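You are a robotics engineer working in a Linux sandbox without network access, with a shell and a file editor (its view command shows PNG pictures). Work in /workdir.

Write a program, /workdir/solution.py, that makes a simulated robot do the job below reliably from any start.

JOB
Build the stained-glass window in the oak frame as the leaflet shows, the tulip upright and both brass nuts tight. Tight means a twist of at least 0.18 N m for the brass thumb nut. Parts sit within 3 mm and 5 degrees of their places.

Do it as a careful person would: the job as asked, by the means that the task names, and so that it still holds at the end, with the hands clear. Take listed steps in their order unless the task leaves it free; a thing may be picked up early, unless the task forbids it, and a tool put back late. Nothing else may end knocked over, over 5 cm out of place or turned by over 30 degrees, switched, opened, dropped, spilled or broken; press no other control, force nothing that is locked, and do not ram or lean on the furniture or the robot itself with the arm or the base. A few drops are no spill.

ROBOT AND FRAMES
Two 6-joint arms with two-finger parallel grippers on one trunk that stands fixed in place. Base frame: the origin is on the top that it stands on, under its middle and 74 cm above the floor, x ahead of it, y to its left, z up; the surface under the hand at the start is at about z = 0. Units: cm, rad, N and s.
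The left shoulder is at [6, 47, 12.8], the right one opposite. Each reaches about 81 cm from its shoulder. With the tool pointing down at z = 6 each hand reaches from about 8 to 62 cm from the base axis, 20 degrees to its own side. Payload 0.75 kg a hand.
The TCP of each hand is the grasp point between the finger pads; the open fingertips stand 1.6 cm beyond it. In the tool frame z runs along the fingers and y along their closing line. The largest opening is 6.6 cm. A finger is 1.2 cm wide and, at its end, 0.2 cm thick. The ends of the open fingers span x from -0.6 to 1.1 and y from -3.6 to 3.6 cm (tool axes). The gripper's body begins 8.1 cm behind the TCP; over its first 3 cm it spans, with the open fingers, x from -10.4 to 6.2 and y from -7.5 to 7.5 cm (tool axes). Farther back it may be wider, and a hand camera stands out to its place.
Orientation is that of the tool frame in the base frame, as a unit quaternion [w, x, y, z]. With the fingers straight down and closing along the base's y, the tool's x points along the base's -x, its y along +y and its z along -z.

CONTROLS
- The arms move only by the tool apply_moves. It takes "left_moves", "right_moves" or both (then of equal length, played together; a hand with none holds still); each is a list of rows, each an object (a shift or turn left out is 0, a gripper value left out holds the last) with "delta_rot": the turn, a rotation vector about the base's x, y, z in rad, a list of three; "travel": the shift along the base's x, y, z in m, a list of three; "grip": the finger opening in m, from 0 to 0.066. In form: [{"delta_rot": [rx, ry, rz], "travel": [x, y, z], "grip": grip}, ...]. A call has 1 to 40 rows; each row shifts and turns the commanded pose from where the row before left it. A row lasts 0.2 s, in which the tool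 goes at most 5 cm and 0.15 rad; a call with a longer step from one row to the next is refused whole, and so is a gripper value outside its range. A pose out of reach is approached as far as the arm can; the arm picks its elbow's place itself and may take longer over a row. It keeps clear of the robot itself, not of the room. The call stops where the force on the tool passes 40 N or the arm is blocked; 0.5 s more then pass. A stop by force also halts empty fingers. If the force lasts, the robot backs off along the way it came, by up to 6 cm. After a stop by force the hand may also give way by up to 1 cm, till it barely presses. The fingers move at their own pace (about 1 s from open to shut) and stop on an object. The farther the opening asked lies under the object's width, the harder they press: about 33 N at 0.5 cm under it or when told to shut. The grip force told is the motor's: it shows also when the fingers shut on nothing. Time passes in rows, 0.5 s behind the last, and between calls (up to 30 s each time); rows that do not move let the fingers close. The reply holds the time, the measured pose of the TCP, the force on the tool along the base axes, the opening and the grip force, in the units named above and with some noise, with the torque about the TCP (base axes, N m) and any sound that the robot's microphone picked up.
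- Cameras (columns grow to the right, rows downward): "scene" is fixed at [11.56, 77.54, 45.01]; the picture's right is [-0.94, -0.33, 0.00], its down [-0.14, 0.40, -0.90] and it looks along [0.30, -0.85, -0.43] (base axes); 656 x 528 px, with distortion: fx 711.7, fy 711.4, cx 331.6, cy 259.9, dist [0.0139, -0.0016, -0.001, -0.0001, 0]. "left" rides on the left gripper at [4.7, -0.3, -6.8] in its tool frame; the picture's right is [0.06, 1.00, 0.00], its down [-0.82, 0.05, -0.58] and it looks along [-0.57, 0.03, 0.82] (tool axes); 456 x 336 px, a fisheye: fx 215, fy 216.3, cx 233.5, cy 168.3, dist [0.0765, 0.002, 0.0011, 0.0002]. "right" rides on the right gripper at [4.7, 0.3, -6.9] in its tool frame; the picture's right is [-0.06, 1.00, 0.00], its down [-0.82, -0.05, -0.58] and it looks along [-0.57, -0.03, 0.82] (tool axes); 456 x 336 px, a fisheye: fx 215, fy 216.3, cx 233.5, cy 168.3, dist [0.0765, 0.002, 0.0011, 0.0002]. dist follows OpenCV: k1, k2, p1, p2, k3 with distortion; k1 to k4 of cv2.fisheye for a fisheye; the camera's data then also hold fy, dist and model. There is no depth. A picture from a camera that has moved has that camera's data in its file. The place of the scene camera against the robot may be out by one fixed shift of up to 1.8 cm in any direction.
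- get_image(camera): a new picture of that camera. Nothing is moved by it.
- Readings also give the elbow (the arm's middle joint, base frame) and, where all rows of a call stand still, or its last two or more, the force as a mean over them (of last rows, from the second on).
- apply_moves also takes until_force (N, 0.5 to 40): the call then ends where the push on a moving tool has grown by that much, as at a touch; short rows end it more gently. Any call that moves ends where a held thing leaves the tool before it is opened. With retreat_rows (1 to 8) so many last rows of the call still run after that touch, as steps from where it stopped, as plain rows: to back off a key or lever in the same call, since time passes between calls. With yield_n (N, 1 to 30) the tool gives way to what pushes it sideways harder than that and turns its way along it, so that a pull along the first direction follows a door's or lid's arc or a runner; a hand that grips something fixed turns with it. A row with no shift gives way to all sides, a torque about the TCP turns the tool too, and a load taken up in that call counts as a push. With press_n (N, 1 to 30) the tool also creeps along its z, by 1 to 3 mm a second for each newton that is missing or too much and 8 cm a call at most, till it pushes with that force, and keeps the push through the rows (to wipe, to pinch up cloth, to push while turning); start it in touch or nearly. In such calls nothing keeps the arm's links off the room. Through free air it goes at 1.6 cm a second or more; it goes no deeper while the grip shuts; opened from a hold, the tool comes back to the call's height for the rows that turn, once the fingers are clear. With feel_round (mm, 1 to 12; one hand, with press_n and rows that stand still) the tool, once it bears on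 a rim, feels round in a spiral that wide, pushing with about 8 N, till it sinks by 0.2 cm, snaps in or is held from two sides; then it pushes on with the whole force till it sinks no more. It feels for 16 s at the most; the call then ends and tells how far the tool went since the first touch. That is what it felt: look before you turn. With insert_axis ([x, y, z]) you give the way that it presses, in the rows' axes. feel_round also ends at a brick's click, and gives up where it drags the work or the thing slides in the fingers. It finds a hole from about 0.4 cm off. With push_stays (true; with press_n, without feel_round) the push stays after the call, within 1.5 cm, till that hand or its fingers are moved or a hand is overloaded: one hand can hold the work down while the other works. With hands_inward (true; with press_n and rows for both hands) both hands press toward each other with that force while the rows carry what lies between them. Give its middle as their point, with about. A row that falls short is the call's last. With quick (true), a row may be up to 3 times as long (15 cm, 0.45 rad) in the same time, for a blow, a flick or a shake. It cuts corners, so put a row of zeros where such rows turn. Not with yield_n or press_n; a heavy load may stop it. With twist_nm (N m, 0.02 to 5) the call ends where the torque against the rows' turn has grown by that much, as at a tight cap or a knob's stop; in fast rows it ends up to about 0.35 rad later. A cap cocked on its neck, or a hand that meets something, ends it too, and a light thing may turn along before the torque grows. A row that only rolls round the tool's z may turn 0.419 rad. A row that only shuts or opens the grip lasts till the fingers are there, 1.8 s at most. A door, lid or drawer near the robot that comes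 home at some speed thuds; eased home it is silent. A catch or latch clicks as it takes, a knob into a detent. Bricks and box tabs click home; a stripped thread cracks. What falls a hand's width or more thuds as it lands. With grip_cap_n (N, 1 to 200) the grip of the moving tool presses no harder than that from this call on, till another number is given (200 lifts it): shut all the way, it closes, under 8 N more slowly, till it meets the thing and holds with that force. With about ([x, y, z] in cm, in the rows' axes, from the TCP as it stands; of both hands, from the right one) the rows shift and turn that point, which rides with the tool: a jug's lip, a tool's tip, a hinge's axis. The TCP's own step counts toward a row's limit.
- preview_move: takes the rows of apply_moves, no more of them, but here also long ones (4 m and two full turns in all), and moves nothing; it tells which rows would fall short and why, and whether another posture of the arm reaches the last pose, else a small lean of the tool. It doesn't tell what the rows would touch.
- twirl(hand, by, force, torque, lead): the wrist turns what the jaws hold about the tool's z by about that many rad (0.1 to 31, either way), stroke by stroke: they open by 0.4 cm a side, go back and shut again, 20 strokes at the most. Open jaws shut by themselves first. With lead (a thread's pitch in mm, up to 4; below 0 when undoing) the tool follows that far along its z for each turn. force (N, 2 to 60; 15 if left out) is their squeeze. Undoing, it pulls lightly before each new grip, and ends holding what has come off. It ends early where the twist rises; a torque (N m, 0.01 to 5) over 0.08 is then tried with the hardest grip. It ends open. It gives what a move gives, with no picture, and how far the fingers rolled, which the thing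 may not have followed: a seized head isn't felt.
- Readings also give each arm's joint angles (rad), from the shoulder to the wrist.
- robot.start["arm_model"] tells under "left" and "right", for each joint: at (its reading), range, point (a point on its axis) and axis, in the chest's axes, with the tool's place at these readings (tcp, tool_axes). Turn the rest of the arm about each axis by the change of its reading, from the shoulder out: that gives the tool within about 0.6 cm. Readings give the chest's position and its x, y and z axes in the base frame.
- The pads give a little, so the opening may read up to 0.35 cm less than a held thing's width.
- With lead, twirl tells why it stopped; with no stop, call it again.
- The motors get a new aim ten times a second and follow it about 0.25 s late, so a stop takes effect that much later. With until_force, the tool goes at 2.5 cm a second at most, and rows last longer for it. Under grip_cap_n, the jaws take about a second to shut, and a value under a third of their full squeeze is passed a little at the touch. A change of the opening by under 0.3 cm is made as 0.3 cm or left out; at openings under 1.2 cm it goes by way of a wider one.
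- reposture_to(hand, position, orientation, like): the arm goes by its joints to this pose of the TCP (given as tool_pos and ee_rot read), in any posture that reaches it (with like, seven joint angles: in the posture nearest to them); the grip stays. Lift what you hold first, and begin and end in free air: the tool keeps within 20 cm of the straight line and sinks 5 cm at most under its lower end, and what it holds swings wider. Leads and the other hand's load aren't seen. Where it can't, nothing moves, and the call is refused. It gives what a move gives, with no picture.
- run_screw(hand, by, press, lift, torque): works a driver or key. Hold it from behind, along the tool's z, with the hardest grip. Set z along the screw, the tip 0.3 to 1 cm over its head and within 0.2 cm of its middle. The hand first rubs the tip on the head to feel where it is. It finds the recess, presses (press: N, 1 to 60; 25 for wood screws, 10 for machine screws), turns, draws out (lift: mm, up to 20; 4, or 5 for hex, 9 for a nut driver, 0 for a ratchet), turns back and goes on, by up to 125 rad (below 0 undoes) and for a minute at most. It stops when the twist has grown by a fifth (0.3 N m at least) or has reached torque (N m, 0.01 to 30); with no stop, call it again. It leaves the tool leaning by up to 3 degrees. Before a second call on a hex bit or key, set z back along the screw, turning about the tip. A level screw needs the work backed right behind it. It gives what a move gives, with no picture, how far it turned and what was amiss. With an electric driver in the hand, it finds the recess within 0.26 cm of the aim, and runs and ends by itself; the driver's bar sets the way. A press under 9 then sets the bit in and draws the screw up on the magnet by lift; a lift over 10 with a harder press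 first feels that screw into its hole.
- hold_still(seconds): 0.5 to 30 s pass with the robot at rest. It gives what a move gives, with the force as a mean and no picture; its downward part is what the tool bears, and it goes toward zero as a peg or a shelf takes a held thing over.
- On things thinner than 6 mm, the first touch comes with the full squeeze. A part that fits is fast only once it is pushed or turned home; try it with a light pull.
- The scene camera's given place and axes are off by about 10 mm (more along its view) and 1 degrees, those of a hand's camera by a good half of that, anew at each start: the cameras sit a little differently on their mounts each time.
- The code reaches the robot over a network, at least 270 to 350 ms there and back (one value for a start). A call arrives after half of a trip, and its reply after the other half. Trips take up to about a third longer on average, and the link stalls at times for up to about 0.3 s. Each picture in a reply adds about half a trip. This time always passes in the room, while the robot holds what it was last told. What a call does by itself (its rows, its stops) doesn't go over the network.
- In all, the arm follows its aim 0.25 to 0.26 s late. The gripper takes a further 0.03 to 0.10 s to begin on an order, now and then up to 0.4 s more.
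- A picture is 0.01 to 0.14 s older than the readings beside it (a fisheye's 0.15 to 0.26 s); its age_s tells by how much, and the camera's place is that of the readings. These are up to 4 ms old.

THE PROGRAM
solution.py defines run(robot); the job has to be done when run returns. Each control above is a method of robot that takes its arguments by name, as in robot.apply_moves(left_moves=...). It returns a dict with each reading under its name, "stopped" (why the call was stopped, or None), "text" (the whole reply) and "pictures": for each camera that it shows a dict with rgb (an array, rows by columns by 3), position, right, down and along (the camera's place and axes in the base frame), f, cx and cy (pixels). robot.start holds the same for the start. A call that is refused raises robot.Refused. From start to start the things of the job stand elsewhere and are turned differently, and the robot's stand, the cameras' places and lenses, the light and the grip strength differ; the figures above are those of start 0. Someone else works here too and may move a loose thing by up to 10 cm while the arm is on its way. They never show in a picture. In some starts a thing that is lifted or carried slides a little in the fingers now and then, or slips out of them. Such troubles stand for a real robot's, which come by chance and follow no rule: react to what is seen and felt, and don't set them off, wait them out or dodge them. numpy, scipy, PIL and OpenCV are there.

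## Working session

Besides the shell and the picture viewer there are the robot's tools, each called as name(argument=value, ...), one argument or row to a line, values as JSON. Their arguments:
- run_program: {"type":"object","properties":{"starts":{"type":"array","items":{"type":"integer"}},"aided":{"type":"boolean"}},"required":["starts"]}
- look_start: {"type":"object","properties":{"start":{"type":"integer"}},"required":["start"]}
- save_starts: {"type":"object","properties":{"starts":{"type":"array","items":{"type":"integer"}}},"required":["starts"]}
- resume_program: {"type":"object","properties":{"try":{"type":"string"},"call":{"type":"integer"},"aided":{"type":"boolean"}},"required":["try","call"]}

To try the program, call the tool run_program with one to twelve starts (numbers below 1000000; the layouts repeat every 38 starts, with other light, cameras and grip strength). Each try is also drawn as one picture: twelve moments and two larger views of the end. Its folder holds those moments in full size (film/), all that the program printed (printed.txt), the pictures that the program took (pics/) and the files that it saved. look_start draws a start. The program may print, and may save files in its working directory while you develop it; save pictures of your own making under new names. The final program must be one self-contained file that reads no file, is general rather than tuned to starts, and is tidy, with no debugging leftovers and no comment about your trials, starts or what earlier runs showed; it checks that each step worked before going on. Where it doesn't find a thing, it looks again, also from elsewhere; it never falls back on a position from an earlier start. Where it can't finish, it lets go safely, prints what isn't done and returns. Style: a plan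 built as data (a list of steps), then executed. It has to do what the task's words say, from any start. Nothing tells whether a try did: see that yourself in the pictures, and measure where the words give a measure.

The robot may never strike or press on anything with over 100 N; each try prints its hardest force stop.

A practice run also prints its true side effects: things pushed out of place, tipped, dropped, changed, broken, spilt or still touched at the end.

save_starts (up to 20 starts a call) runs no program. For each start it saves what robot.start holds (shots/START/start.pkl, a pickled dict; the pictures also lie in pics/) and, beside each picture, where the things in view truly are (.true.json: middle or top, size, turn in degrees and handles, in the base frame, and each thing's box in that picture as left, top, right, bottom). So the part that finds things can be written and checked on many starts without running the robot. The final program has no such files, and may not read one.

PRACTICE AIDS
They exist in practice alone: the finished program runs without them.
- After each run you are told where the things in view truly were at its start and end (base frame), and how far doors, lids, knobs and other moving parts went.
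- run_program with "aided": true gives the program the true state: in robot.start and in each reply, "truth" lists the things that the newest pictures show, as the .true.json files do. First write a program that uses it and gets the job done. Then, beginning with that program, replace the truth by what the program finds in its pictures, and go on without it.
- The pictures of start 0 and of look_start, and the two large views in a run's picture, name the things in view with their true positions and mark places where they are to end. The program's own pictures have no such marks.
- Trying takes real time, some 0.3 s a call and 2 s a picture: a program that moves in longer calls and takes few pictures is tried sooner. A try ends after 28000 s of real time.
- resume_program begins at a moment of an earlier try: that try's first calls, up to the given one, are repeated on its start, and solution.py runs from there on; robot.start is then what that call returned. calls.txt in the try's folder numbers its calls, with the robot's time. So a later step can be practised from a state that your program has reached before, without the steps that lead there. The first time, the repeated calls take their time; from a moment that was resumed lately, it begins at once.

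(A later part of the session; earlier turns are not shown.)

```bash
cd /workdir && cat src/57_survey.py src/60_plan.py
```

```text
# ---------------------------------------------------------------- finding everything

SURVEY_SPOTS = {'left': ((30, 22), (45, 12), (32, -3), (18, 5), (30, 32)),
                'right': ((30, -8), (48, -15), (45, -42), (25, -45), (12, -22), (28, -25))}
PANE_COLOURS = {'blue pane': (0.07, 0.05), 'amber pane': (0.36, -0.46),
                'leaf pane': (0.13, -0.22), 'tulip pane': (0.41, -0.11)}


class Survey:
    """Looks over the whole table and enters the things in the world."""

    def __init__(self, world, driver, eyes):
        self.world, self.driver, self.eyes = world, driver, eyes
        self.frame, self.rack, self.board, self.leaflet = (world.add(kind) for kind in (FRAME, RACK, BOARD, LEAFLET))
        self.stands = [self.frame, self.board, self.rack]
        self.panes = [world.add(PANE, self.rack, shift(x, y, BOARD_TOP), spread(0.08, 0.03, 0.01, 0.4, 0.05, 0.3))
                      for x, y in RACK_PLACES]
        for x, y in HOLDER_PLACES:
            world.add(LONG, self.board, shift(x, y, BOARD_TOP), spread(0.04, 0.04, 0.01, 0.5, 0.5, 1.5))
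        self.loose = [[world.add(kind) for _ in range(count)] for kind, count in ((RAIL, 1), (NUT, 2), (SHORT, 3))]

    def sweep(self, scatter):
        """Views from above of the whole table."""
        views = []
        for arm in self.world.arms:
            self.driver.park(arm.other)
            self.driver.grip(arm, WIDEST)
            for number, spot in enumerate(SURVEY_SPOTS[arm.side]):
                point = np.r_[spot + RANDOM.normal(0, scatter, 2), 0.0]
                if self.eyes.go_to_see(arm, [point], (32, 44), (62, 89), lambda backs: 25 * norm(backs[:, :2]), []):
                    views.append(self.eyes.snap(arm))
                    if number < 3:
                        self.eyes.measure_fingers(views[-1])
        return views

    def run(self, start):
        views = [self.eyes.snap(arm, start['pictures'][arm.side]) for arm in self.world.arms]
        for attempt in range(3):
            views = views[-6:] + self.sweep(4.0 * attempt)
            if self.enter(views):
                return
        raise Trouble('the frame, the rack or the strip board was not found')

    def enter(self, views):
        for stand in self.stands:
            if not stand.found and self.eyes.find([stand], views):
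                for view in self.eyes.best_views(views, stand, 9)[3:]:
                    self.eyes.measure(view, stand)
        if not (all(stand.found for stand in self.stands) and self.name_panes(views)):
            return False
        clear = [view for view in views if view.table is not GLARING]
        self.find_walls(clear)
        self.find_leaflet(clear)
        for things in self.loose:
            self.eyes.find(things, views)
        return True

    def search(self, thing):
        """Looks for a thing that is not where it was thought to be: about there, and then all over the table."""
        last, views = thing.middle() * (1, 1, 0), []
        for radius, count in ((13, 2), (20, 2)) if thing.found or thing.missing else ():
            for _ in range(count):
                point = last + RANDOM.normal(0, radius / 3 * (radius > 13), 3) * (1, 1, 0) + Z
                view = self.eyes.view_of([point], (26, 38), (50, 89), lambda backs: 10 * norm(backs[:, :2]),
                                         self.world.shapes([thing] + self.stands[1:]), views)
                views += [view] if view else []
            if views and self.recognise(thing, views, last, radius):
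                return
        for scatter in (0.0, 5.0):
            if self.recognise(thing, self.sweep(scatter), last, np.inf):
                return
        raise Trouble(f'the {thing.name} is nowhere to be seen')

    def find_again(self, thing, views, centre, radius):
        """Finds a thing within a circle, with the heading nearest to its last; else leaves it as it was."""
        before, last = self.world.save(), thing.world()
        if not self.eyes.find([thing], views, lambda spots: norm(spots[..., :2] - centre[:2]) < radius, True):
            self.world.restore(before)
            return False
        if thing.kind in (FRAME, RACK) and thing.place[:3, 0] @ last[:3, 0] < 0:
            self.world.relabel(thing, BOTH_WAYS[1])
        if thing.kind is PANE:
            set_upright(self.world, thing, *self.eyes.face_colours(thing, views))
        return True

    def recognise(self, thing, views, centre, radius):
        """Checks the stands in these views, and then looks for the thing: in its stand, if it has one, or about."""
        for stand in self.stands:
            if max(self.eyes.shown(view, stand) for view in views) > 40:
                quality, state = self.eyes.try_out(stand, None, stand.place, spread(0.5, 0.5, 0.01, 0.03, 0.03, 2), views)
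                if quality > 0.5 or not self.find_again(stand, views, stand.middle(), 16) and quality > 0.35:
                    self.world.restore(state)
        if thing in self.stands:
            return not thing.missing
        if thing.parent and not thing.parent.missing:
            quality, state = self.eyes.try_out(thing, thing.parent, thing.place, spread(0.2, 0.1, 0.1, 1.5, 1.5, 1.5), views)
            if quality > 0.35:
                self.world.restore(state)
                return True
        return self.find_again(thing, views, centre, radius)

    def name_panes(self, views):
        names = [step.part for step in PLAN if step.part in PANE_COLOURS]
        faces = [self.eyes.face_colours(pane, views) for pane in self.panes]
        if min(len(colours) for colours, _ in faces) < 60:
            return False
        misses = [[norm(colours.mean(0) - PANE_COLOURS[name]) ** 2 for name in names] for colours, _ in faces]
        for pane, index, face in zip(self.panes, linear_sum_assignment(misses)[1], faces):
            pane.name = names[index]
            set_upright(self.world, pane, *face)
        return True

    def find_leaflet(self, views):
        """The leaflet stands on the side of the paper's patch that faces the robot."""
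        ground = Ground(list(map(self.eyes.aim, views)), self.world.shapes(), 0.0, PAPER, 0.5)
        _, labels, sizes, _ = cv2.connectedComponentsWithStats(np.uint8(ground.suits > 0.6))
        if len(sizes) < 2 or sizes[1:, -1].max() < 300 or not any(view.arm.side == 'left' for view in views):
            self.world.room += UNSEEN_LEAFLET
            return
        paper = ground.points[labels == 1 + sizes[1:, -1].argmax()]
        feet = []
        for heading in np.arange(-135, -45, 1.0) * DEG:
            local = carry(turn(Z, -heading), paper)
            feet.append((local[local[:, 1] < local[:, 1].min() + 1.5], heading))
        foot, heading = max(feet, key=lambda entry: len(entry[0]))
        place = turn(Z, heading) @ shift((foot[:, 0].min() + foot[:, 0].max()) / 2, foot[:, 1].min() + 9.6)
        self.world.reset(self.leaflet, None, place, spread(0.5, 0.5, 0.01, 0.03, 0.03, 1.0))

    def find_walls(self, views):
        """The walls stand just beyond where the table is seen to end."""
        ground = Ground(list(map(self.eyes.aim, views)), self.world.shapes(), 0.0, TABLE, 0.5)
        table, (x, y, _) = ground.suits > 0.6, ground.points.transpose(2, 0, 1)
        rows, columns = table.sum(1) > 30, (table & (y < 0)).sum(0) > 30
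        seen = rows.any() and columns.any() and any(view.arm.side == 'right' for view in views)
        walls = (y[rows].min() - 3.5, x[:, columns].max() - 0.5) if seen else ()
        self.world.room = room_shapes(*walls, neighbour=self.rack.middle()[1] + 20)


def set_upright(world, pane, colours, heights):
    """Turns a pane's own axes over if its tulip or its leaves show that it stands on its head."""
    marks = {'tulip pane': colours[:, 0], 'leaf pane': colours[:, 1]}.get(pane.name)
    if marks is not None and len(marks) > 20 and np.corrcoef(marks, heights)[0, 1] < -0.1:
        world.relabel(pane, half_turns(PANE_HEIGHT / 2)[1])


# ---------------------------------------------------------------- choosing grips

# A part comes straight down to its seat. `entry` is how high above it the part first meets its
# guides, and `drop` from how high it may slide home where the hand cannot follow it.
Seat = namedtuple('Seat', 'place entry drop')
# A pick tells the tool's pose against the thing and its opening; the grip is the hold after it has shut.
Pick = namedtuple('Pick', 'cost arm grip tool opening')
# A loose thing may be taken askew, for the closing fingers turn it into line.
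Style = namedtuple('Style', 'cost room yaw tilt')
STYLES = sorted(Style(narrow + 0.12 * abs(yaw) + 0.16 * abs(tilt), room, yaw * DEG, tilt * DEG)
                for narrow, room in ((0, 2.0), (0.5, 1.3)) for yaw in (0, -18, 18, -32, 32) for tilt in (0, -12, 12, -24, 24))
HOVER, STAND_OFF, SOFT_DROP = 2.0, 5.0, 7.5
HAND_OVER_COST, PUT_DOWN_COST = 6.0, 9.0
NUT_OPENING, STROKE_STEP = 3.6, 10 * DEG


def opening_for(grip, room=2.0):
    return round(min(grip.width + room, WIDEST), 1)


def lift_for(thing):
    """How far a thing has to rise to be free of what it rests in."""
    if thing.parent and thing.parent.kind is FRAME:
        return STUD_TOP + 0.5 - carry(thing.place, thing.kind.shape.corners)[:, 2].min()
    return 4.0 if thing.kind is LONG else 3.0


def raised(places, heights):
    """Each of the poses at each of the heights above it."""
    return np.array([shift(z=height) for height in heights]) @ places[:, None]


def by_width(grips):
    """The numbers of the grips, in groups of one width."""
    return {width: [number for number, grip in enumerate(grips) if grip.width == width]
            for width in {grip.width for grip in grips}}


def nearness(gaps, margin):
    """What it costs to come so near to an obstacle."""
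    return np.where(gaps > margin, 1.2 * np.maximum(1.5 - gaps, 0) ** 2 + 30 * np.maximum(0.35 - gaps, 0) ** 2, np.inf)


def path_costs(arm, tools, obstacles, opening, margin):
    """For rows of poses: what each pose costs for being near an obstacle or a joint's limit."""
    joints = arm.joints_for(tools)
    room = joint_room(arm.side, joints)
    gaps, usable = np.full(room.shape, -1.0), (room > 0.01).all(1) & (np.ptp(joints, axis=1) < 1.5).all(1)
    if usable.any():
        gaps[usable] = clearance(arm, joints[usable].reshape(-1, 6), obstacles, opening, cap=1.5).reshape(-1, tools.shape[1])
    return nearness(gaps, margin) + 75 * np.maximum(0.2 - room, 0) ** 2 + 1500 * np.maximum(0.06 - room, 0) ** 2


def table_costs(tools, opening):
    """What poses cost for bringing the hand's body or the wrist near the table."""
    corners = hand_shape(opening).corners
    body = np.r_[corners[corners[:, 2] < -2], box(4.5, 4.5, (-HAND - 4, -HAND), BLACK).corners]
    return nearness(carry(tools, body)[..., 2].min(1), 0.2)


def second_holds(kind, held, grips):
    """For each of the grips the tool poses with which another hand can take it beside the one that holds."""
    tools = np.array([twin @ grip.tool for grip in grips for twin in kind.twins])
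    free = norm(carry(tools, -12 * Z[None])[:, 0] - carry(held.tool, -12 * Z)) > 15
    giver = [(hand_shape(opening_for(held, 1.0)), held.tool)]
    for (width, group), back in itertools.product(by_width(grips).items(), (0, 2, 4)):
        rows = free & np.isin(np.arange(len(tools)) // len(kind.twins), group)
        if rows.any():
            free[rows] = shape_clearance(hand_shape(opening_for(grips[group[0]])), tools[rows] @ shift(z=-back), giver, 1.0) > 0.5
    return [own[usable] for own, usable in zip(tools.reshape(len(grips), -1, 4, 4), free.reshape(len(grips), -1))]


class Planner:
    """Chooses hands and grips. It leaves the idle arm out of account, as that makes room when asked."""

    def __init__(self, world):
        self.world, self.passes = world, {}

    def surroundings(self, thing):
        return self.world.room + self.world.shapes([thing])

    def picks(self, thing, place, arm, style=STYLES[0]):
        """For each of the kind's grips the best way to take the thing from that place."""
        kind, scene, result = thing.kind, self.world.shapes([thing]), {}
        obstacles = self.surroundings(thing)[1:] + [(kind.shape, place)]
        heights = carry(place, kind.shape.corners)[:, 2]
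        for width, group in by_width(kind.grips).items():
            opening = opening_for(kind.grips[group[0]], style.room)
            holds = place @ np.array([twin @ kind.grips[number].tool for number in group for twin in kind.twins])
            pads = poses(np.eye(3), carry(holds, PAD[None])[:, 0])
            tools = pads @ turn(Z, style.yaw) @ invert(pads) @ holds @ shift(*PAD) @ turn(X, style.tilt) @ shift(*-PAD)
            tips = carry(tools, fingertips(opening, opening + 1.0))
            floor = support_height(scene, tips.reshape(-1, 3)[:, :2]).reshape(len(tools), -1) + min(0.18, np.ptp(heights) / 5)
            lifts = poses(np.eye(3), np.maximum(floor - tips[..., 2], 0).max(1)[:, None] * Z)
            holds, tools = lifts @ holds, lifts @ tools
            depth = heights.max() - carry(tools, fingertips(width))[..., 2].reshape(-1, 2, 2).min(2).max(1)
            way = np.stack([tools @ shift(z=-STAND_OFF), tools @ shift(z=-STAND_OFF / 2), tools], 1)
            costs = path_costs(arm, way, obstacles, opening, 0.03).max(1) + 1.5 * (1 + tools[:, 2, 2]) + style.cost
            costs += table_costs(tools, opening) + RANDOM.uniform(0, 1.5 * thing.misses, len(tools))
            liftable = joint_room(arm.side, arm.joints_for(shift(z=lift_for(thing)) @ tools)) > 0.01
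            costs += np.where(liftable & (depth > 0.25), 15 * np.maximum(0.7 - depth, 0), np.inf)
            for number, row in zip(group, np.arange(len(costs)).reshape(len(group), -1)):
                best, grip = row[costs[row].argmin()], kind.grips[number]
                result[number] = Pick(costs[best] + grip.cost, arm, grip._replace(tool=invert(place) @ holds[best]),
                                      invert(place) @ tools[best], opening)
        return [result[number] for number in range(len(kind.grips))]

    def placings(self, thing, seat, arm, grips):
        """For each grip: the cost of seating the thing, its pose there, and how high above that it is let go."""
        kind, obstacles = thing.kind, self.surroundings(thing)
        places = seat.place @ np.array(kind.twins)
        heights = np.r_[np.arange(0, min(seat.drop, seat.entry) + 0.1, 0.5), seat.entry, seat.entry + HOVER]
        result = [(np.inf, None, None)] * len(grips)
        for width, group in by_width(grips).items():
            group = [number for number in group if grips[number].places]
            if not group:
                continue
            tools = np.array([place @ grips[number].tool for number in group for place in places])
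            costs = path_costs(arm, raised(tools, heights), obstacles, width + 0.4, 0.15)
            worst = np.maximum.accumulate(costs[:, ::-1], 1)[:, :1:-1] + heights[:-2] + 6.0 * (heights[:-2] > SOFT_DROP)
            total = (worst.min(1) + 2.0 * (1 + tools[:, 2, 2]) * (kind is not LONG)).reshape(len(group), -1)
            for row, number in enumerate(group):
                twin = total[row].argmin()
                result[number] = total[row, twin], places[twin], heights[worst[row * len(places) + twin].argmin()]
        return result

    def outlook(self, thing, seat):
        """For each arm and each of the kind's grips: what it costs to seat the thing, with up to three hand-overs."""
        kind = thing.kind
        outlook = direct = {arm: np.array([cost for cost, _, _ in self.placings(thing, seat, arm, kind.grips)])
                            for arm in self.world.arms}
        if kind is not NUT and kind.name not in self.passes:
            self.passes[kind.name] = np.array([
                [grip.cost + HAND_OVER_COST if len(holds) else np.inf
                 for grip, holds in zip(kind.grips, second_holds(kind, held, kind.grips))] for held in kind.grips])
        for _ in range(0 if kind is NUT else 3):
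            outlook = {arm: np.minimum(direct[arm], (self.passes[kind.name] + outlook[arm.other]).min(1)) for arm in direct}
        return outlook

    def best_pick(self, thing, place, outlook, styles, limit=np.inf):
        """The pick that leads to the seat at the least cost, with that cost; or None."""
        least, best = min(costs.min() for costs in outlook.values()), None
        for style, arm in itertools.product(styles, self.world.arms):
            if style.cost + least + 1.0 < limit:
                for pick, later in zip(self.picks(thing, place, arm, style), outlook[arm]):
                    if pick.cost + later < limit:
                        limit, best = pick.cost + later, pick._replace(cost=pick.cost + later)
        return best

    def choose(self, things, outlook):
        """Which of these things to take, and how. One that lies loose may be put down and taken anew."""
        least, best, limit = min(costs.min() for costs in outlook.values()), (None, None), np.inf
        for styles, thing in itertools.product((STYLES[:2], STYLES[2:]), things):
            later = outlook
            if thing.parent is None and thing.kind in (SHORT, NUT, RAIL):
                later = {arm: np.minimum(costs, least + PUT_DOWN_COST + 3.0) for arm, costs in outlook.items()}
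            elif styles[0] is not STYLES[0]:
                continue
            pick = self.best_pick(thing, thing.world(), later, styles, limit)
            if pick:
                best, limit = (thing, pick), pick.cost
        return best

    def meeting(self, thing, giver, held, hold, count=2500):
        """The giver's readings at which the other hand can take the thing in that hold; or None."""
        taker, obstacles = giver.other, self.surroundings(thing)
        spots = RANDOM.uniform((14, -22, 16), (40, 22, 42), (count, 3))
        places = poses(Rotation.random(count, RANDOM).as_matrix(), spots) @ shift(*-thing.kind.shape.middle)
        givers, takers = (arm.joints_for(np.stack([places @ tool, places @ tool @ shift(z=-STAND_OFF)], 1))
                          for arm, tool in ((giver, held.tool), (taker, hold)))
        room = np.minimum(joint_room(giver.side, givers).min(1), joint_room(taker.side, takers).min(1))
        for index in np.argsort(-np.minimum(room, 0.35) + 0.002 * way_between(givers[:, 0], giver.joints))[:40]:
            load = thing.kind.shape, invert(held.tool)
            if (room[index] > 0.08 and clearance(giver, givers[index], obstacles, load=load).min() > 2.9
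                    and clearance(taker, takers[index], obstacles + giver.shapes(givers[index, 0])[:2]).min() > 2.9):
                return givers[index, 0]
        return None

    def takeover(self, thing, giver, held, outlook, limit):
        """The best pick for the other hand, with what it costs from there on, and the giver's readings for it."""
        grips = thing.kind.grips
        if thing.kind is NUT or not outlook[giver.other].min() + HAND_OVER_COST < limit:
            return None, None
        options = [(later + grip.cost + HAND_OVER_COST, grip, hold) for grip, later, holds
                   in zip(grips, outlook[giver.other], second_holds(thing.kind, held, grips)) for hold in holds]
        for cost, grip, hold in sorted(options, key=lambda option: option[0])[:12]:
            joints = self.meeting(thing, giver, held, hold) if cost < limit else None
            if joints is not None:
                return Pick(cost, giver.other, grip._replace(tool=hold), hold, opening_for(grip)), joints
        return None, None

    def resting_places(self, thing, arm, held, count=600):
        """Free places on the table where the hand can lay the thing down as it holds it, the easiest first."""
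        kind, obstacles = thing.kind, self.surroundings(thing)
        ways = [rest.place @ twin for rest in kind.rests if rest.rarity in (0, FALLEN) for twin in kind.twins[:4]]
        as_held = pose(thing.world()[:3, :3])
        ways.append(shift(z=-carry(as_held, kind.shape.corners)[:, 2].min()) @ as_held)
        which = RANDOM.integers(len(ways), size=count)
        places = poses(Rotation.from_rotvec(RANDOM.uniform(-np.pi, np.pi, (count, 1)) * Z).as_matrix(),
                       RANDOM.uniform((14, -38, 0), (48, 32, 0), (count, 3))) @ np.array(ways)[which]
        tools = shift(z=0.2) @ places @ held.tool
        costs = path_costs(arm, raised(tools, (0, STAND_OFF)), obstacles, opening_for(held, 1.0), 0.03).max(1)
        costs += 2.0 * (1 + tools[:, 2, 2]) + 20.0 * (which == len(ways) - 1) + 10.0 * (np.abs(places[:, 2, 2]) < 0.5)
        gaps = shape_clearance(kind.shape, places, obstacles[1:], 5.0)
        costs += np.where(gaps > 1.5, 5.0 - gaps, np.inf)
        return [places[index] for index in np.argsort(costs) if np.isfinite(costs[index])]

    def stopover(self, thing, arm, held, outlook, limit):
        """The place to lay the thing down at, if taking it anew from there costs less than the limit; or None."""
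        best, limit = None, limit - PUT_DOWN_COST
        if thing.kind in (SHORT, NUT, RAIL) and min(costs.min() for costs in outlook.values()) + 1.0 < limit:
            for number, place in enumerate(self.resting_places(thing, arm, held)[:60]):
                if best is not None and number >= 12:
                    break
                pick = self.best_pick(thing, place, outlook, STYLES[:1], limit)
                if pick:
                    best, limit = place, pick.cost
        return best

    def stroke(self, nut, seat):
        """The pick from which a nut on its stud is turned best, and the angle of the clockwise stroke from there."""
        obstacles, angles, best = self.surroundings(nut), -STROKE_STEP * np.arange(36), (np.inf, None, None)
        turns = np.array([turn(Z, angle) for angle in angles])
        for arm, grip in itertools.product(self.world.arms, NUT.grips):
            tools = seat.place @ turns @ grip.tool
            costs = path_costs(arm, raised(tools, (0.1, 0.7)), obstacles, NUT_OPENING, 0.03).max(1)
            first = path_costs(arm, np.stack([tools, tools @ shift(z=-STAND_OFF)], 1), obstacles, NUT_OPENING, 0.03)[:, 1]
            jumps = np.abs(arm.joints_for(tools) - np.roll(arm.joints_for(tools), 1, 0)).max(1) > 3 * STROKE_STEP
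            worst = np.maximum(costs, first) + 4.0 * (1 + grip.tool[2, 2])
            for steps in range(1, 19):
                worst = np.maximum(worst, np.roll(np.where(jumps, np.inf, costs + 4.0 * (1 + grip.tool[2, 2])), -steps))
                if steps >= 3 and worst.min() + 50 / steps < best[0]:
                    hold = turns[worst.argmin()] @ grip.tool
                    best = worst.min() + 50 / steps, Pick(0.0, arm, grip._replace(tool=hold), hold, NUT_OPENING), steps
        if best[1] is None:
            raise Trouble('no hand can turn the nut')
        return best[1], best[2] * STROKE_STEP
```

```bash
cd /workdir && cat src/70_work.py src/90_run.py
```

```text
# ---------------------------------------------------------------- taking and passing things

class Hands:
    """Takes things, passes them from hand to hand and lets them go."""

    def __init__(self, world, driver, eyes):
        self.world, self.driver, self.eyes = world, driver, eyes

    def in_hand(self, thing, *sigmas):
        """A covariance for a held thing from deviations in the tool's axes."""
        to_thing = adjoint(invert(thing.place) @ shift(*PAD))
        return to_thing @ spread(*sigmas) @ to_thing.T

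    def sighted(self, view, thing):
        """Looks whether a thing, and the stand that it rests in, are where they were."""
        enough, stand = max(0.4 - 0.08 * thing.misses, 0.2), thing.parent
        if isinstance(stand, Arm):
            return self.eyes.measure(view, thing).quality > enough - 0.15
        if stand is None:
            to_thing = adjoint(invert(pose(thing.place[:3, :3], thing.place[:3, 3] - thing.middle())))
            narrow, wide = (to_thing @ spread(size, size, size / 4, size, size, 6 * size) @ to_thing.T for size in (0.1, 0.7))
            return self.eyes.follow(view, thing, narrow, wide, enough).quality > enough
        if self.eyes.follow(view, stand, STAYED, NUDGED).quality > 0.6:
            enough -= 0.15
        return self.eyes.measure(view, thing).quality > enough

    def reach(self, thing, pick):
        """Brings the open fingers round a thing, looking at it on the way."""
        arm = pick.arm
        self.driver.grip(arm, pick.opening)
        self.driver.travel(arm, arm.joints_for(thing.world() @ pick.tool @ shift(z=-STAND_OFF)))
        for back in (STAND_OFF, 2.6):
            self.driver.glide(arm, thing.world() @ pick.tool @ shift(z=-back))
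            view = self.eyes.snap(arm)
            self.eyes.measure_fingers(view)
            if not self.sighted(view, thing):
                raise Trouble(f'the {thing.name} is not seen where it was')
        for _ in range(3):
            target = thing.world() @ pick.tool
            if not self.driver.glide(arm, target, 0.8) or norm(target[:3, 3] - arm.world()[:3, 3]) < 0.18:
                break
        if norm(target[:3, 3] - arm.world()[:3, 3]) > 0.6:
            raise Trouble(f'the fingers do not get round the {thing.name}')

    def shut_on(self, thing, pick):
        """Shuts the fingers. Their gap tells whether they hold the thing, and which way up a strip lay."""
        arm, grip, stand = pick.arm, pick.grip, thing.parent
        self.driver.grip(arm, 0.0)
        if thing.kind in (SHORT, LONG) and grip.width < 2 and (arm.opening > 0.98) != (grip.width > 1):
            along = X if thing.kind is SHORT else Z
            quarter = shift(*thing.kind.shape.middle) @ turn(along, np.pi / 2) @ shift(*-thing.kind.shape.middle)
            width = 1.2 if arm.opening > 0.98 else 0.9
            held = Grip(quarter @ grip.tool, width, grip.cost, thing.kind is LONG or width < 1)
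        else:
            held = grip
        if not max(held.width - 0.45, EMPTY) < arm.opening < held.width + 0.25:
            raise Trouble(f'the fingers missed the {thing.name}')
        off = twist_of(invert(pick.tool) @ invert(thing.world()) @ arm.world()) * (1, 0, 1, 0, 1, 0)
        arm.load, arm.grip = thing, held
        self.world.reset(thing, arm, invert(held.tool @ twisted(off)), np.zeros((6, 6)))
        self.world.loosen(thing, self.in_hand(thing, 0.12, 0.03, 0.12, 1.0, 2.0, 1.0))
        if stand and stand.kind:
            self.world.loosen(stand, spread(0.3, 0.3, 0, 0, 0, 1.5))

    def grasp(self, thing, pick):
        """Takes hold of a thing; if that fails, the hand opens and draws back."""
        try:
            self.reach(thing, pick)
            self.shut_on(thing, pick)
        except Trouble:
            thing.misses += 1
            thing.missing = not isinstance(thing.parent, Arm)
            self.driver.grip(pick.arm, pick.opening)
            self.back_off(pick.arm)
            raise

    def take(self, thing, pick):
        arm, lift = pick.arm, lift_for(thing)
        self.driver.park(arm.other)
        self.grasp(thing, pick)
        self.driver.glide(arm, shift(z=lift) @ arm.world())
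        self.check_hold(arm)

    def check_hold(self, arm):
        """Looks where the held thing now sits in the fingers, and gives that view."""
        view = self.eyes.snap(arm)
        self.see_held(view, arm.load)
        return view

    def see_held(self, view, thing):
        self.eyes.follow(view, thing, self.in_hand(thing, 0.04, 0, 0.04, 0.2, 0.6, 0.2),
                         self.in_hand(thing, 0.35, 0, 0.35, 0.5, 7.0, 0.5))

    def held_grip(self, arm):
        return arm.grip._replace(tool=invert(arm.load.place))

    def let_go(self, arm, parent, room=0.8):
        thing, arm.load = arm.load, None
        self.world.attach(thing, parent)
        self.driver.grip(arm, opening_for(arm.grip, room))

    def back_off(self, arm, distance=STAND_OFF):
        """Draws the hand away, the clearest way between straight back and straight up."""
        tool, obstacles = arm.world(), self.world.obstacles(arm)
        ways = [unit(share * Z - (1 - share) * tool[:3, 2] + 0.01 * X) for share in (0, 0.25, 0.5, 0.75, 1)]
        paths = [straight(arm, tool, shift(*way * distance) @ tool) for way in ways]
        marks = []
        for joints in paths:
            gaps = clearance(arm, joints[1:], obstacles, cap=1.0)
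            marks.append(gaps.min() + gaps.mean() + 20 * min(joint_room(arm.side, joints).min(), 0))
        self.driver.follow(arm, paced(arm.side, within_limits(arm.side, paths[np.argmax(marks)]), 1.5, 0.09))

    def hand_over(self, thing, pick, meeting):
        giver, taker = pick.arm.other, pick.arm
        self.driver.park(taker)
        self.driver.travel(giver, meeting)
        self.check_hold(giver)
        self.grasp(thing, pick)
        giver.load = None
        self.driver.grip(giver, opening_for(giver.grip, 1.0))
        self.driver.glide(giver, giver.world() @ shift(z=-STAND_OFF))
        self.check_hold(taker)

    def put_down(self, arm, place):
        thing = arm.load
        self.driver.park(arm.other)
        self.driver.travel(arm, arm.joints_for(shift(z=STAND_OFF) @ place @ invert(thing.place)))
        self.check_hold(arm)
        for height in (1.0, 0.05):
            self.driver.glide(arm, shift(z=height) @ place @ invert(thing.place), 0.7)
        self.let_go(arm, None, 1.0)
        self.world.reset(thing, None, place, spread(0.3, 0.3, 0.2, 3, 3, 3))
        self.back_off(arm)


# ---------------------------------------------------------------- fitting the parts

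PECKS, PITCH, NUT_START = 24, 0.1, 0.6
TIGHT = 0.3


class Fitting:
    """Brings a held part into its place in the frame."""

    def __init__(self, world, driver, eyes, planner, hands, frame):
        self.world, self.driver, self.eyes, self.planner, self.hands = world, driver, eyes, planner, hands
        self.frame, self.watching = frame, False

    def seat(self, step):
        height, place = step.place[2, 3], self.frame.world() @ step.place
        if step.action == 'stand':
            return Seat(place, BASE_TOP - height, 0)
        if step.part == SHORT.name:
            return Seat(place, POST_TOP + 0.6 - height, 7)
        if step.action == 'slide':
            return Seat(place, POST_TOP - height, 11 if height == BASE_TOP else 4)
        return Seat(place, STUD_TOP - height, 0)

    def built(self):
        return [thing for thing in self.world.things if thing.built]

    def see_frame(self, views):
        """Fits the frame and what stands in it to these views."""
        fits = []
        for view in views:
            fits.append(self.eyes.follow(view, self.frame, STAYED, NUDGED))
            for thing in self.built():
                if thing.kind in (LONG, RAIL):
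                    self.eyes.measure(view, thing)
        fits = [seen for seen in fits if seen.amount > 25]
        if fits and max(seen.quality for seen in fits) < 0.35:
            self.frame.missing = True
            raise Trouble('the frame is not seen where it was')

    def watch(self, part):
        """Looks at the held part and the frame with both cameras."""
        arm = part.parent
        views = [self.hands.check_hold(arm)] + ([self.eyes.snap(arm.other)] if self.watching else [])
        self.see_frame(views)
        for view in views[1:]:
            self.hands.see_held(view, part)

    def goal(self, step, part, height, aside=(0, 0)):
        """The tool's pose that holds the part so high over its place."""
        return self.frame.world() @ shift(*aside, height) @ step.place @ invert(part.place)

    def miss(self, step, part):
        """Where the part's two lower ends are against their places, in the frame's axes."""
        ends = np.array([(x, 0, 0) for x in part.kind.shape.bounds[:, 0] * (part.kind is not NUT)])
        return carry(invert(self.frame.world() @ step.place) @ part.world(), ends) - ends

    def height(self, step, part):
        return self.miss(step, part)[:, 2].mean()

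    def bring_over(self, step, part):
        """Takes the part over its place and the other camera to where it sees it enter; gives the height of release."""
        arm, seat = part.parent, self.seat(step)
        cost, place, release = self.planner.placings(part, seat, arm, [self.hands.held_grip(arm)])[0]
        if not np.isfinite(cost):
            raise Trouble(f'the {part.name} cannot be seated as it is held')
        self.world.relabel(part, invert(invert(seat.place) @ place))
        self.driver.park(arm.other)
        self.driver.travel(arm, arm.joints_for(self.goal(step, part, seat.entry + HOVER)))
        ends = part.kind.shape.bounds[:, 0] * (0.9 if part.kind is not NUT else 0)
        points = carry(seat.place, np.array([(x, 0, seat.entry + 0.3) for x in ends]))
        own = unit(arm.camera.world()[:3, 3] - points.mean(0))
        keep_off = [shape for height in (seat.entry, (seat.entry + release) / 2, release)
                    for shape in arm.shapes(arm.joints_for(self.goal(step, part, height)))]
        across = seat.place[:3, 1] * (step.action != 'stand')
        self.driver.grip(arm.other, WIDEST)
        self.watching = self.eyes.go_to_see(
            arm.other, points, (14, 38), (10, 65), lambda backs: 8 * (backs @ own) ** 2 - 8 * (backs @ across) ** 2,
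            self.world.shapes([part]), keep_off)
        self.watch(part)
        return release

    def guides(self, step, height):
        """How far the grooves on a column's two sides lie off their places, where the part is so high."""
        offsets = np.zeros((2, 2))
        for strip in self.built() if step.action == 'slide' else ():
            side = strip.place[0, 3] - step.place[0, 3]
            if strip.kind is LONG and abs(side) < COLUMN:
                point = carry(strip.place, Z * (step.place[2, 3] + height - SOCKET_FLOOR))
                offsets[int(side > 0)] = point[:2] - (np.sign(point[0]) * SOCKET_U, 0)
        return offsets

    def hover(self, step, part, height, aim):
        for _ in range(4):
            self.driver.settle(part.parent, self.goal(step, part, height, aim), -Z)
            if np.abs(self.miss(step, part)[:, :2] - aim).max() < 0.07:
                break

    def press(self, step, part, level, aim):
        """Lowers the part slowly toward a level, and gives the height that it reaches."""
        arm = part.parent
        way = straight(arm, arm.world(), self.goal(step, part, level, aim))
        self.driver.follow(arm, paced(arm.side, way, 0.5, 0.03), touching=True)
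        return self.height(step, part)

    def feel_stud(self, step, nut, top):
        """Touches the stud's top with the nut's rim, and gives the height at which that happens."""
        aside = 0.75 * (invert(self.frame.world()) @ nut.parent.world())[:2, 1]
        self.hover(step, nut, top + 0.5, aside)
        touch = self.press(step, nut, top - 0.55, aside)
        self.driver.glide(nut.parent, self.goal(step, nut, top + 0.8, aside), 0.8)
        return np.clip(touch, top - 0.3, top + 0.3)

    def enter(self, step, part):
        """Pecks with the part at its guides' mouth, in ever wider rings, until it goes in."""
        arm, mouth = part.parent, self.seat(step).entry
        depths = np.array([0.55] if part.kind is NUT else [0.65, 1.2]) + 0.3 * (part.kind is SHORT)
        for attempt in range(PECKS):
            if attempt % 4 == 0:
                self.driver.settle(arm, self.goal(step, part, mouth + 0.6), -Z)
                self.watch(part)
                if part.kind is NUT:
                    mouth = self.feel_stud(step, part, self.seat(step).entry)
            aim = self.guides(step, mouth).mean(0)
            aim += 0.035 * np.sqrt(max(attempt - 1, 0)) * np.array([np.cos(2.4 * attempt), np.sin(2.4 * attempt)])
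            self.hover(step, part, mouth + 0.35, aim)
            if all(self.press(step, part, level, aim) < level + 0.24 for level in mouth - depths):
                return aim
            self.driver.glide(arm, self.goal(step, part, mouth + 0.8, aim), 0.8)
        raise Trouble(f'the {part.name} does not go in')

    def lower(self, step, part, height, aim):
        """Lowers the part in its guides, a little at a time."""
        top = self.height(step, part)
        for level in np.linspace(top, height, int((top - height) / 2.0) + 2)[1:] if top > height else ():
            self.driver.glide(part.parent, self.goal(step, part, level, aim), 0.8)
            if self.height(step, part) > level + 0.45:
                raise Trouble(f'the {part.name} jams')

    def insert(self, step, part):
        """Brings the part into its guides, lowers it as far as the hand can, lets it go and looks where it is."""
        arm, release = part.parent, self.bring_over(step, part)
        try:
            aim = self.enter(step, part)
            if part.kind is not NUT:
                self.lower(step, part, max(release, 0.35), aim)
        except Trouble:
            if arm.load:
                self.driver.glide(arm, shift(z=self.seat(step).entry + HOVER - self.height(step, part)) @ arm.world())
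                raise
        top = self.height(step, part)
        if arm.load:
            self.hands.let_go(arm, self.frame)
        self.world.loosen(self.frame, spread(0.05, 0.05, 0, 0, 0, 0.2))
        self.hands.back_off(arm)
        self.locate(step, part, [NUT_START] if part.kind is NUT else np.arange(0, top + 0.1, 0.6))

    def locate(self, step, part, heights):
        """Looks at which of these heights over its place the part has come to rest; it is expected at the first."""
        doubt = spread(0.04, 0.04, 0.05, 1, 1, 1.5) if part.kind is LONG else spread(
            0.08, 0.08, 0.2, 6 if part.kind is SHORT else 1, 1, 1)
        self.world.reset(part, self.frame, shift(z=heights[0]) @ step.place, doubt)
        points = carry(part.world(), part.kind.shape.middle + 0.7 * (part.kind.shape.corners[::3] - part.kind.shape.middle))
        across, views, fresh = self.frame.world()[:3, 1], [], [self.eyes.snap(arm) for arm in self.world.arms]
        for attempt in range(4):
            self.see_frame(fresh)
            views += fresh
            trials = [self.eyes.try_out(part, self.frame, shift(z=height) @ step.place, doubt, views) for height in heights]
            marks = np.array([quality for quality, _ in trials]) - 0.1 * (np.arange(len(trials)) > 0)
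            if marks.argmax() == 0 and marks[0] > 0.5 - 0.08 * attempt or marks.max() > 0.4 and attempt > 1:
                self.world.restore(trials[marks.argmax()][1])
                if marks.argmax() > 0:
                    raise Trouble(f'the {part.name} has stuck above its place')
                return
            view = attempt < 3 and self.eyes.view_of(points, (15, 34), (5, 55), lambda backs: -12 * (backs @ across) ** 2,
                                                     self.world.shapes([part]), views[2:])
            fresh = [view] if view else []
        self.world.lose(part)
        raise Trouble(f'the {part.name} is not seen in its place')

    def stroke(self, step, pick, height, start, angle):
        """Shuts the fingers on the nut at one heading and turns it. Gives how far, and whether the twist ended that."""
        arm = pick.arm

        def swing(first, last, level, **options):
            seat = self.frame.world() @ shift(z=level) @ step.place
            tools = np.array([seat @ turn(Z, -heading) @ pick.tool for heading in np.linspace(first, last, 20)])
            return self.driver.follow(arm, paced(arm.side, arm.joints_for(tools), 1.5, 0.13), **options)

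        def heading():
            offset = invert(self.frame.world() @ step.place) @ arm.world() @ invert(pick.tool)
            return (np.pi / 2 - np.arctan2(offset[1, 0], offset[0, 0])) % (2 * np.pi) - np.pi / 2

        swing(heading(), start, height)
        self.driver.grip(arm, 0.0)
        held = abs(arm.opening - pick.grip.width + 0.15) < 0.3
        if held:
            swing(start, start + angle, height - 0.05, touching=True, twist_nm=TIGHT)
        turned, stalled = heading() - start, 'torque' in (self.driver.stop or '')
        self.driver.grip(arm, pick.opening)
        if not held:
            raise Trouble('the fingers missed the nut')
        return turned, stalled

    def screw(self, step, nut):
        """Turns a nut that sits on its stud until two strokes in a row stall, the second almost at once."""
        pick, angle = self.planner.stroke(nut, self.seat(step))
        arm, stalls, turns = pick.arm, 0, 0.0
        self.driver.park(arm.other)
        try:
            self.hands.reach(nut, pick)
            start = height = np.clip(self.height(step, nut), 0, NUT_START)
            for count in range(int(10 * 2 * np.pi / angle)):
                turned, stalled = self.stroke(step, pick, max(height, 0), 0.0, angle)
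                stalls = stalls + 1 if stalled and (stalls == 0 or turned < 30 * DEG) else int(stalled)
                if stalls == 2 and height > 0.25:
                    stalls, turned = 0, turned + self.stroke(step, pick, height, angle, -angle)[0]
                turns += turned / (2 * np.pi)
                height = start - PITCH * turns
                nut.place = shift(z=max(height, 0)) @ step.place
                if stalls == 2 or height < -0.3:
                    break
                if count % 3 == 1:
                    self.see_frame([self.eyes.snap(arm)])
        finally:
            self.hands.back_off(arm)
        self.locate(step, nut, [0.0, NUT_START])
        if stalls < 2:
            raise Trouble('the nut does not get tight')


# ---------------------------------------------------------------- the plan

# A step names what is done with which part, and the part's place in the frame.
Step = namedtuple('Step', 'action part place')
COLUMN, STRIP_LEVEL = 2 * SOCKET_U, BASE_TOP + PANE_HEIGHT + HEART / 2
PLAN = [
    Step('stand', 'long strip', shift(-SOCKET_U, 0, SOCKET_FLOOR)),
    Step('stand', 'long strip', shift(SOCKET_U, 0, SOCKET_FLOOR)),
    Step('slide', 'blue pane', shift(-COLUMN, 0, BASE_TOP)),
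    Step('slide', 'leaf pane', shift(0, 0, BASE_TOP)),
    Step('slide', 'blue pane', shift(COLUMN, 0, BASE_TOP)),
    Step('slide', 'short strip', shift(-COLUMN, 0, STRIP_LEVEL)),
    Step('slide', 'short strip', shift(0, 0, STRIP_LEVEL)),
    Step('slide', 'short strip', shift(COLUMN, 0, STRIP_LEVEL)),
    Step('slide', 'amber pane', shift(-COLUMN, 0, STRIP_LEVEL + HEART / 2)),
    Step('slide', 'tulip pane', shift(0, 0, STRIP_LEVEL + HEART / 2)),
    Step('slide', 'amber pane', shift(COLUMN, 0, STRIP_LEVEL + HEART / 2)),
    Step('cap', 'top rail', shift(0, 0, POST_TOP)),
    Step('screw', 'brass nut', shift(-STUD_U, 0, POST_TOP + RAIL_HEIGHT)),
    Step('screw', 'brass nut', shift(STUD_U, 0, POST_TOP + RAIL_HEIGHT)),
]
ATTEMPTS = 8


class Builder:
    """Carries out the steps of the plan."""

    def __init__(self, robot):
        self.robot, self.world = robot, World(robot.start)
        self.driver = Driver(robot, self.world)
        self.eyes = Eyes(robot, self.world, self.driver)
        self.planner = Planner(self.world)
        self.hands = Hands(self.world, self.driver, self.eyes)
        self.survey = Survey(self.world, self.driver, self.eyes)
        self.frame = self.survey.frame
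        self.fitting = Fitting(self.world, self.driver, self.eyes, self.planner, self.hands, self.frame)

    def parts_for(self, step):
        """The parts that can serve for a step; the one in a hand or in the frame, if there is one, comes alone."""
        parts = [thing for thing in self.world.things if thing.name == step.part and not thing.built]
        for thing in [self.frame] + parts:
            if thing.missing:
                self.survey.search(thing)
        if not any(part.known() for part in parts):
            self.survey.search(parts[0])
        begun = [part for part in parts if part.parent is self.frame or isinstance(part.parent, Arm)]
        return begun or [part for part in parts if part.known()]

    def fetch(self, step, parts):
        """Brings one of the parts into a hand that can seat it, by way of the other hand or the table if need be."""
        seat, part = self.fitting.seat(step), parts[0]
        outlook = self.planner.outlook(part, seat)
        for _ in range(8):
            if not isinstance(part.parent, Arm):
                part, pick = self.planner.choose(parts, outlook)
                if pick is None:
                    for thing in parts:
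                        thing.missing = True
                    raise Trouble(f'no hand can bring the {step.part} to its place')
                self.hands.take(part, pick)
            arm, held, parts = part.parent, self.hands.held_grip(part.parent), [part]
            own = self.planner.placings(part, seat, arm, [held])[0][0]
            pick, meeting = self.planner.takeover(part, arm, held, outlook, own)
            place = self.planner.stopover(part, arm, held, outlook, pick.cost if pick else own)
            if place is not None:
                self.hands.put_down(arm, place)
            elif pick:
                self.hands.hand_over(part, pick, meeting)
            else:
                return part
        raise Trouble(f'the {step.part} does not come into a hand that can seat it')

    def attempt(self, step):
        parts = self.parts_for(step)
        part = parts[0]
        on_stud = step.action == 'screw' and part.parent is self.frame
        if not on_stud:
            part = self.fetch(step, parts)
            self.fitting.insert(step, part)
        if step.action == 'screw':
            self.fitting.screw(step, part)
        part.built = True

    def carry_out(self, step):
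        for remaining in reversed(range(ATTEMPTS)):
            try:
                return self.attempt(step)
            except Trouble as trouble:
                if not remaining:
                    raise
                print(f'Trying again, as {trouble}.')

    def clear_hands(self):
        """Lays down whatever is still held, and takes the arms out of the way."""
        for arm in self.world.arms:
            for place in self.planner.resting_places(arm.load, arm, self.hands.held_grip(arm))[:3] if arm.load else ():
                with contextlib.suppress(Trouble):
                    if arm.load:
                        self.hands.put_down(arm, place)
        for arm in self.world.arms:
            with contextlib.suppress(Trouble):
                self.driver.park(arm)


def run(robot):
    builder, done = Builder(robot), 0
    try:
        builder.survey.run(robot.start)
        for step in PLAN:
            builder.carry_out(step)
            done += 1
        print('The window is built and both nuts are tight.')
    except Trouble as trouble:
        print(f'Stopped, as {trouble}. Not done: ' + ', '.join(f'{step.action} the {step.part}' for step in PLAN[done:]))
    finally:
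        builder.clear_hands()
```

```bash
cd /workdir && cat dev/h_6.py 2>/dev/null
```

```text
plain_run=run
def wrap(o,name,before=None,after=None):
    f=getattr(o,name)
    def g(*a,**k):
        if before: before(*a)
        r=f(*a,**k)
        if after: after(r,*a)
        return r
    setattr(o,name,g)
def run(robot):
    robot=Recorder(robot)
    if robot.start.get('time',9)==0: B=Builder(robot);S=Spy(B);k0=None
    else: B,S,k0=resume(robot);k0=k0[0] if isinstance(k0,tuple) else k0
    D,H,F,E,W=B.driver,B.hands,B.fitting,B.eyes,B.world;cur={};N=lambda:robot.n+getattr(B,'n0',0);seen=[];troubles=[];lean=lambda a:round(np.arccos(-a.world()[2,2])/DEG)
    def truths(v,*a):
        for t in robot.pic.get('truth') or []:
            c=np.array(t['centre']);same=[o for o in seen if o['name']==t['name']]
            held=[a.load for a in W.arms if a.load and norm(a.load.middle()-c)<4 and a.load.name.split()[0] in t['name']]
            if held: log('    held-err',N(),held[0].middle()-c,'tilt',t['tilt'],round(np.arccos(min(1,abs(held[0].world()[2,2])))/DEG));continue
            if t['name']=='oak frame' and B.frame.found: cur['fe']=B.frame.world()[:2,3]-c[:2]
            if not any(norm(c-o['centre'])<.25 and abs(o['tilt']-t['tilt'])<3 and abs(o['yaw']-t['yaw'])<2 for o in same):
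                if S.on and 'nut' not in t['name'] or S.on and c[2]<20: log('    TRUTH',N(),t['name'],c,t['yaw'],t['tilt'])
                seen.append(t)
    wrap(E,'snap',after=truths)
    def moved(r,arm,*a):
        if 'sp' in cur and arm.load: m=F.miss(*cur['sp']);log('    at',N(),m[:,0].mean(),m[:,1],'z',m[:,2],'F',force(B,arm))
    wrap(D,'follow',after=moved)
    wrap(H,'reach',lambda t,p:log('  reach',N(),t.name,t.middle(),p.arm.side,'w',p.grip.width,'open',p.opening,'cost',p.cost,'askew',twist_of(invert(p.grip.tool)@p.tool)[3:]/DEG,'misses',t.misses))
    wrap(H,'shut_on',after=lambda r,t,p:log('  shut',N(),p.arm.opening,'lean',lean(p.arm),twist_of(p.arm.grip.tool@t.place)*[1,1,1,57,57,57]))
    wrap(H,'check_hold',after=lambda r,a:log('  hold',N(),a.opening,twist_of(a.load.place@a.grip.tool)*[1,1,1,57,57,57]))
    wrap(H,'hand_over',lambda *a:log(' HANDOVER',N()));wrap(H,'put_down',lambda *a:log(' PUTDOWN',N(),a[1][:3,3]))
    wrap(B.survey,'search',lambda t:log(' SEARCH',N(),t.name,t.middle()),lambda r,t:log(' found',N(),t.middle(),t.world()[2,:3]))
    wrap(F,'insert',lambda s,p:(cur.pop('sp',0),dump(B,(cur['k'],'held'))))
    wrap(F,'bring_over',after=lambda r,s,p:(log(' over',N(),'release',r,'watch',F.watching,'lean',lean(p.parent),'frame-err',cur.get('fe')),cur.update(sp=(s,p))))
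    wrap(F,'feel_stud',after=lambda r,*a:log('  stud',r))
    wrap(F,'locate',lambda *a:cur.pop('sp',0),lambda r,s,p,h:log(' located',N(),twist_of(invert(s.place)@p.place)*[1,1,1,57,57,57]))
    wrap(E,'try_out',after=lambda r,t,par,pl,*a:S.on and log('   try',t.name[:5],pl[:3,3],'%.2f'%r[0]))
    wrap(F,'screw',lambda *a:dump(B,(cur['k'],'screw')))
    wrap(F,'stroke',after=lambda r,s,p,h,*a:log('  stroke',N(),p.arm.side,'lean',lean(p.arm),'h',h,'turned',r[0]/DEG,r[1],[(t['foot_top_z'][0],t['yaw']) for t in robot.pic.get('truth') or [] if 'nut' in t['name'] and t['centre'][2]>20]))
    at=B.attempt
    def attempt(step):
        try: at(step)
        except Trouble as e: cur.pop('sp',0);log('TROUBLE',N(),e);troubles.append(f'{cur["k"]}@{N()}:{e}');dump(B,(cur['k'],'trouble'));raise
    B.attempt=attempt
    global print
    pr,print=print,lambda *a:None
    k=k0 or 0;cur['k']=-1
    try:
        if k0 is None: B.survey.run(robot.start);log('survey',[t.name for t in W.things if not t.known()])
        S.on=True
        for k in range(k0 or 0,LAST if 'LAST' in globals() else 14):
            cur['k']=k;log('STEP',k,PLAN[k].part);dump(B,k);B.carry_out(PLAN[k])
        k+=1
    except Trouble as e: log('GIVE UP',e)
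    except Exception:
        import traceback;log(traceback.format_exc());troubles.append('CRASH '+traceback.format_exc()[-300:])
    B.clear_hands();S.flush();log('END',k,troubles);pr('done',k,'t=%.0f cpu=%.0f'%(robot.last['time'],time.process_time()),[t[:60] for t in troubles[:8]])
```

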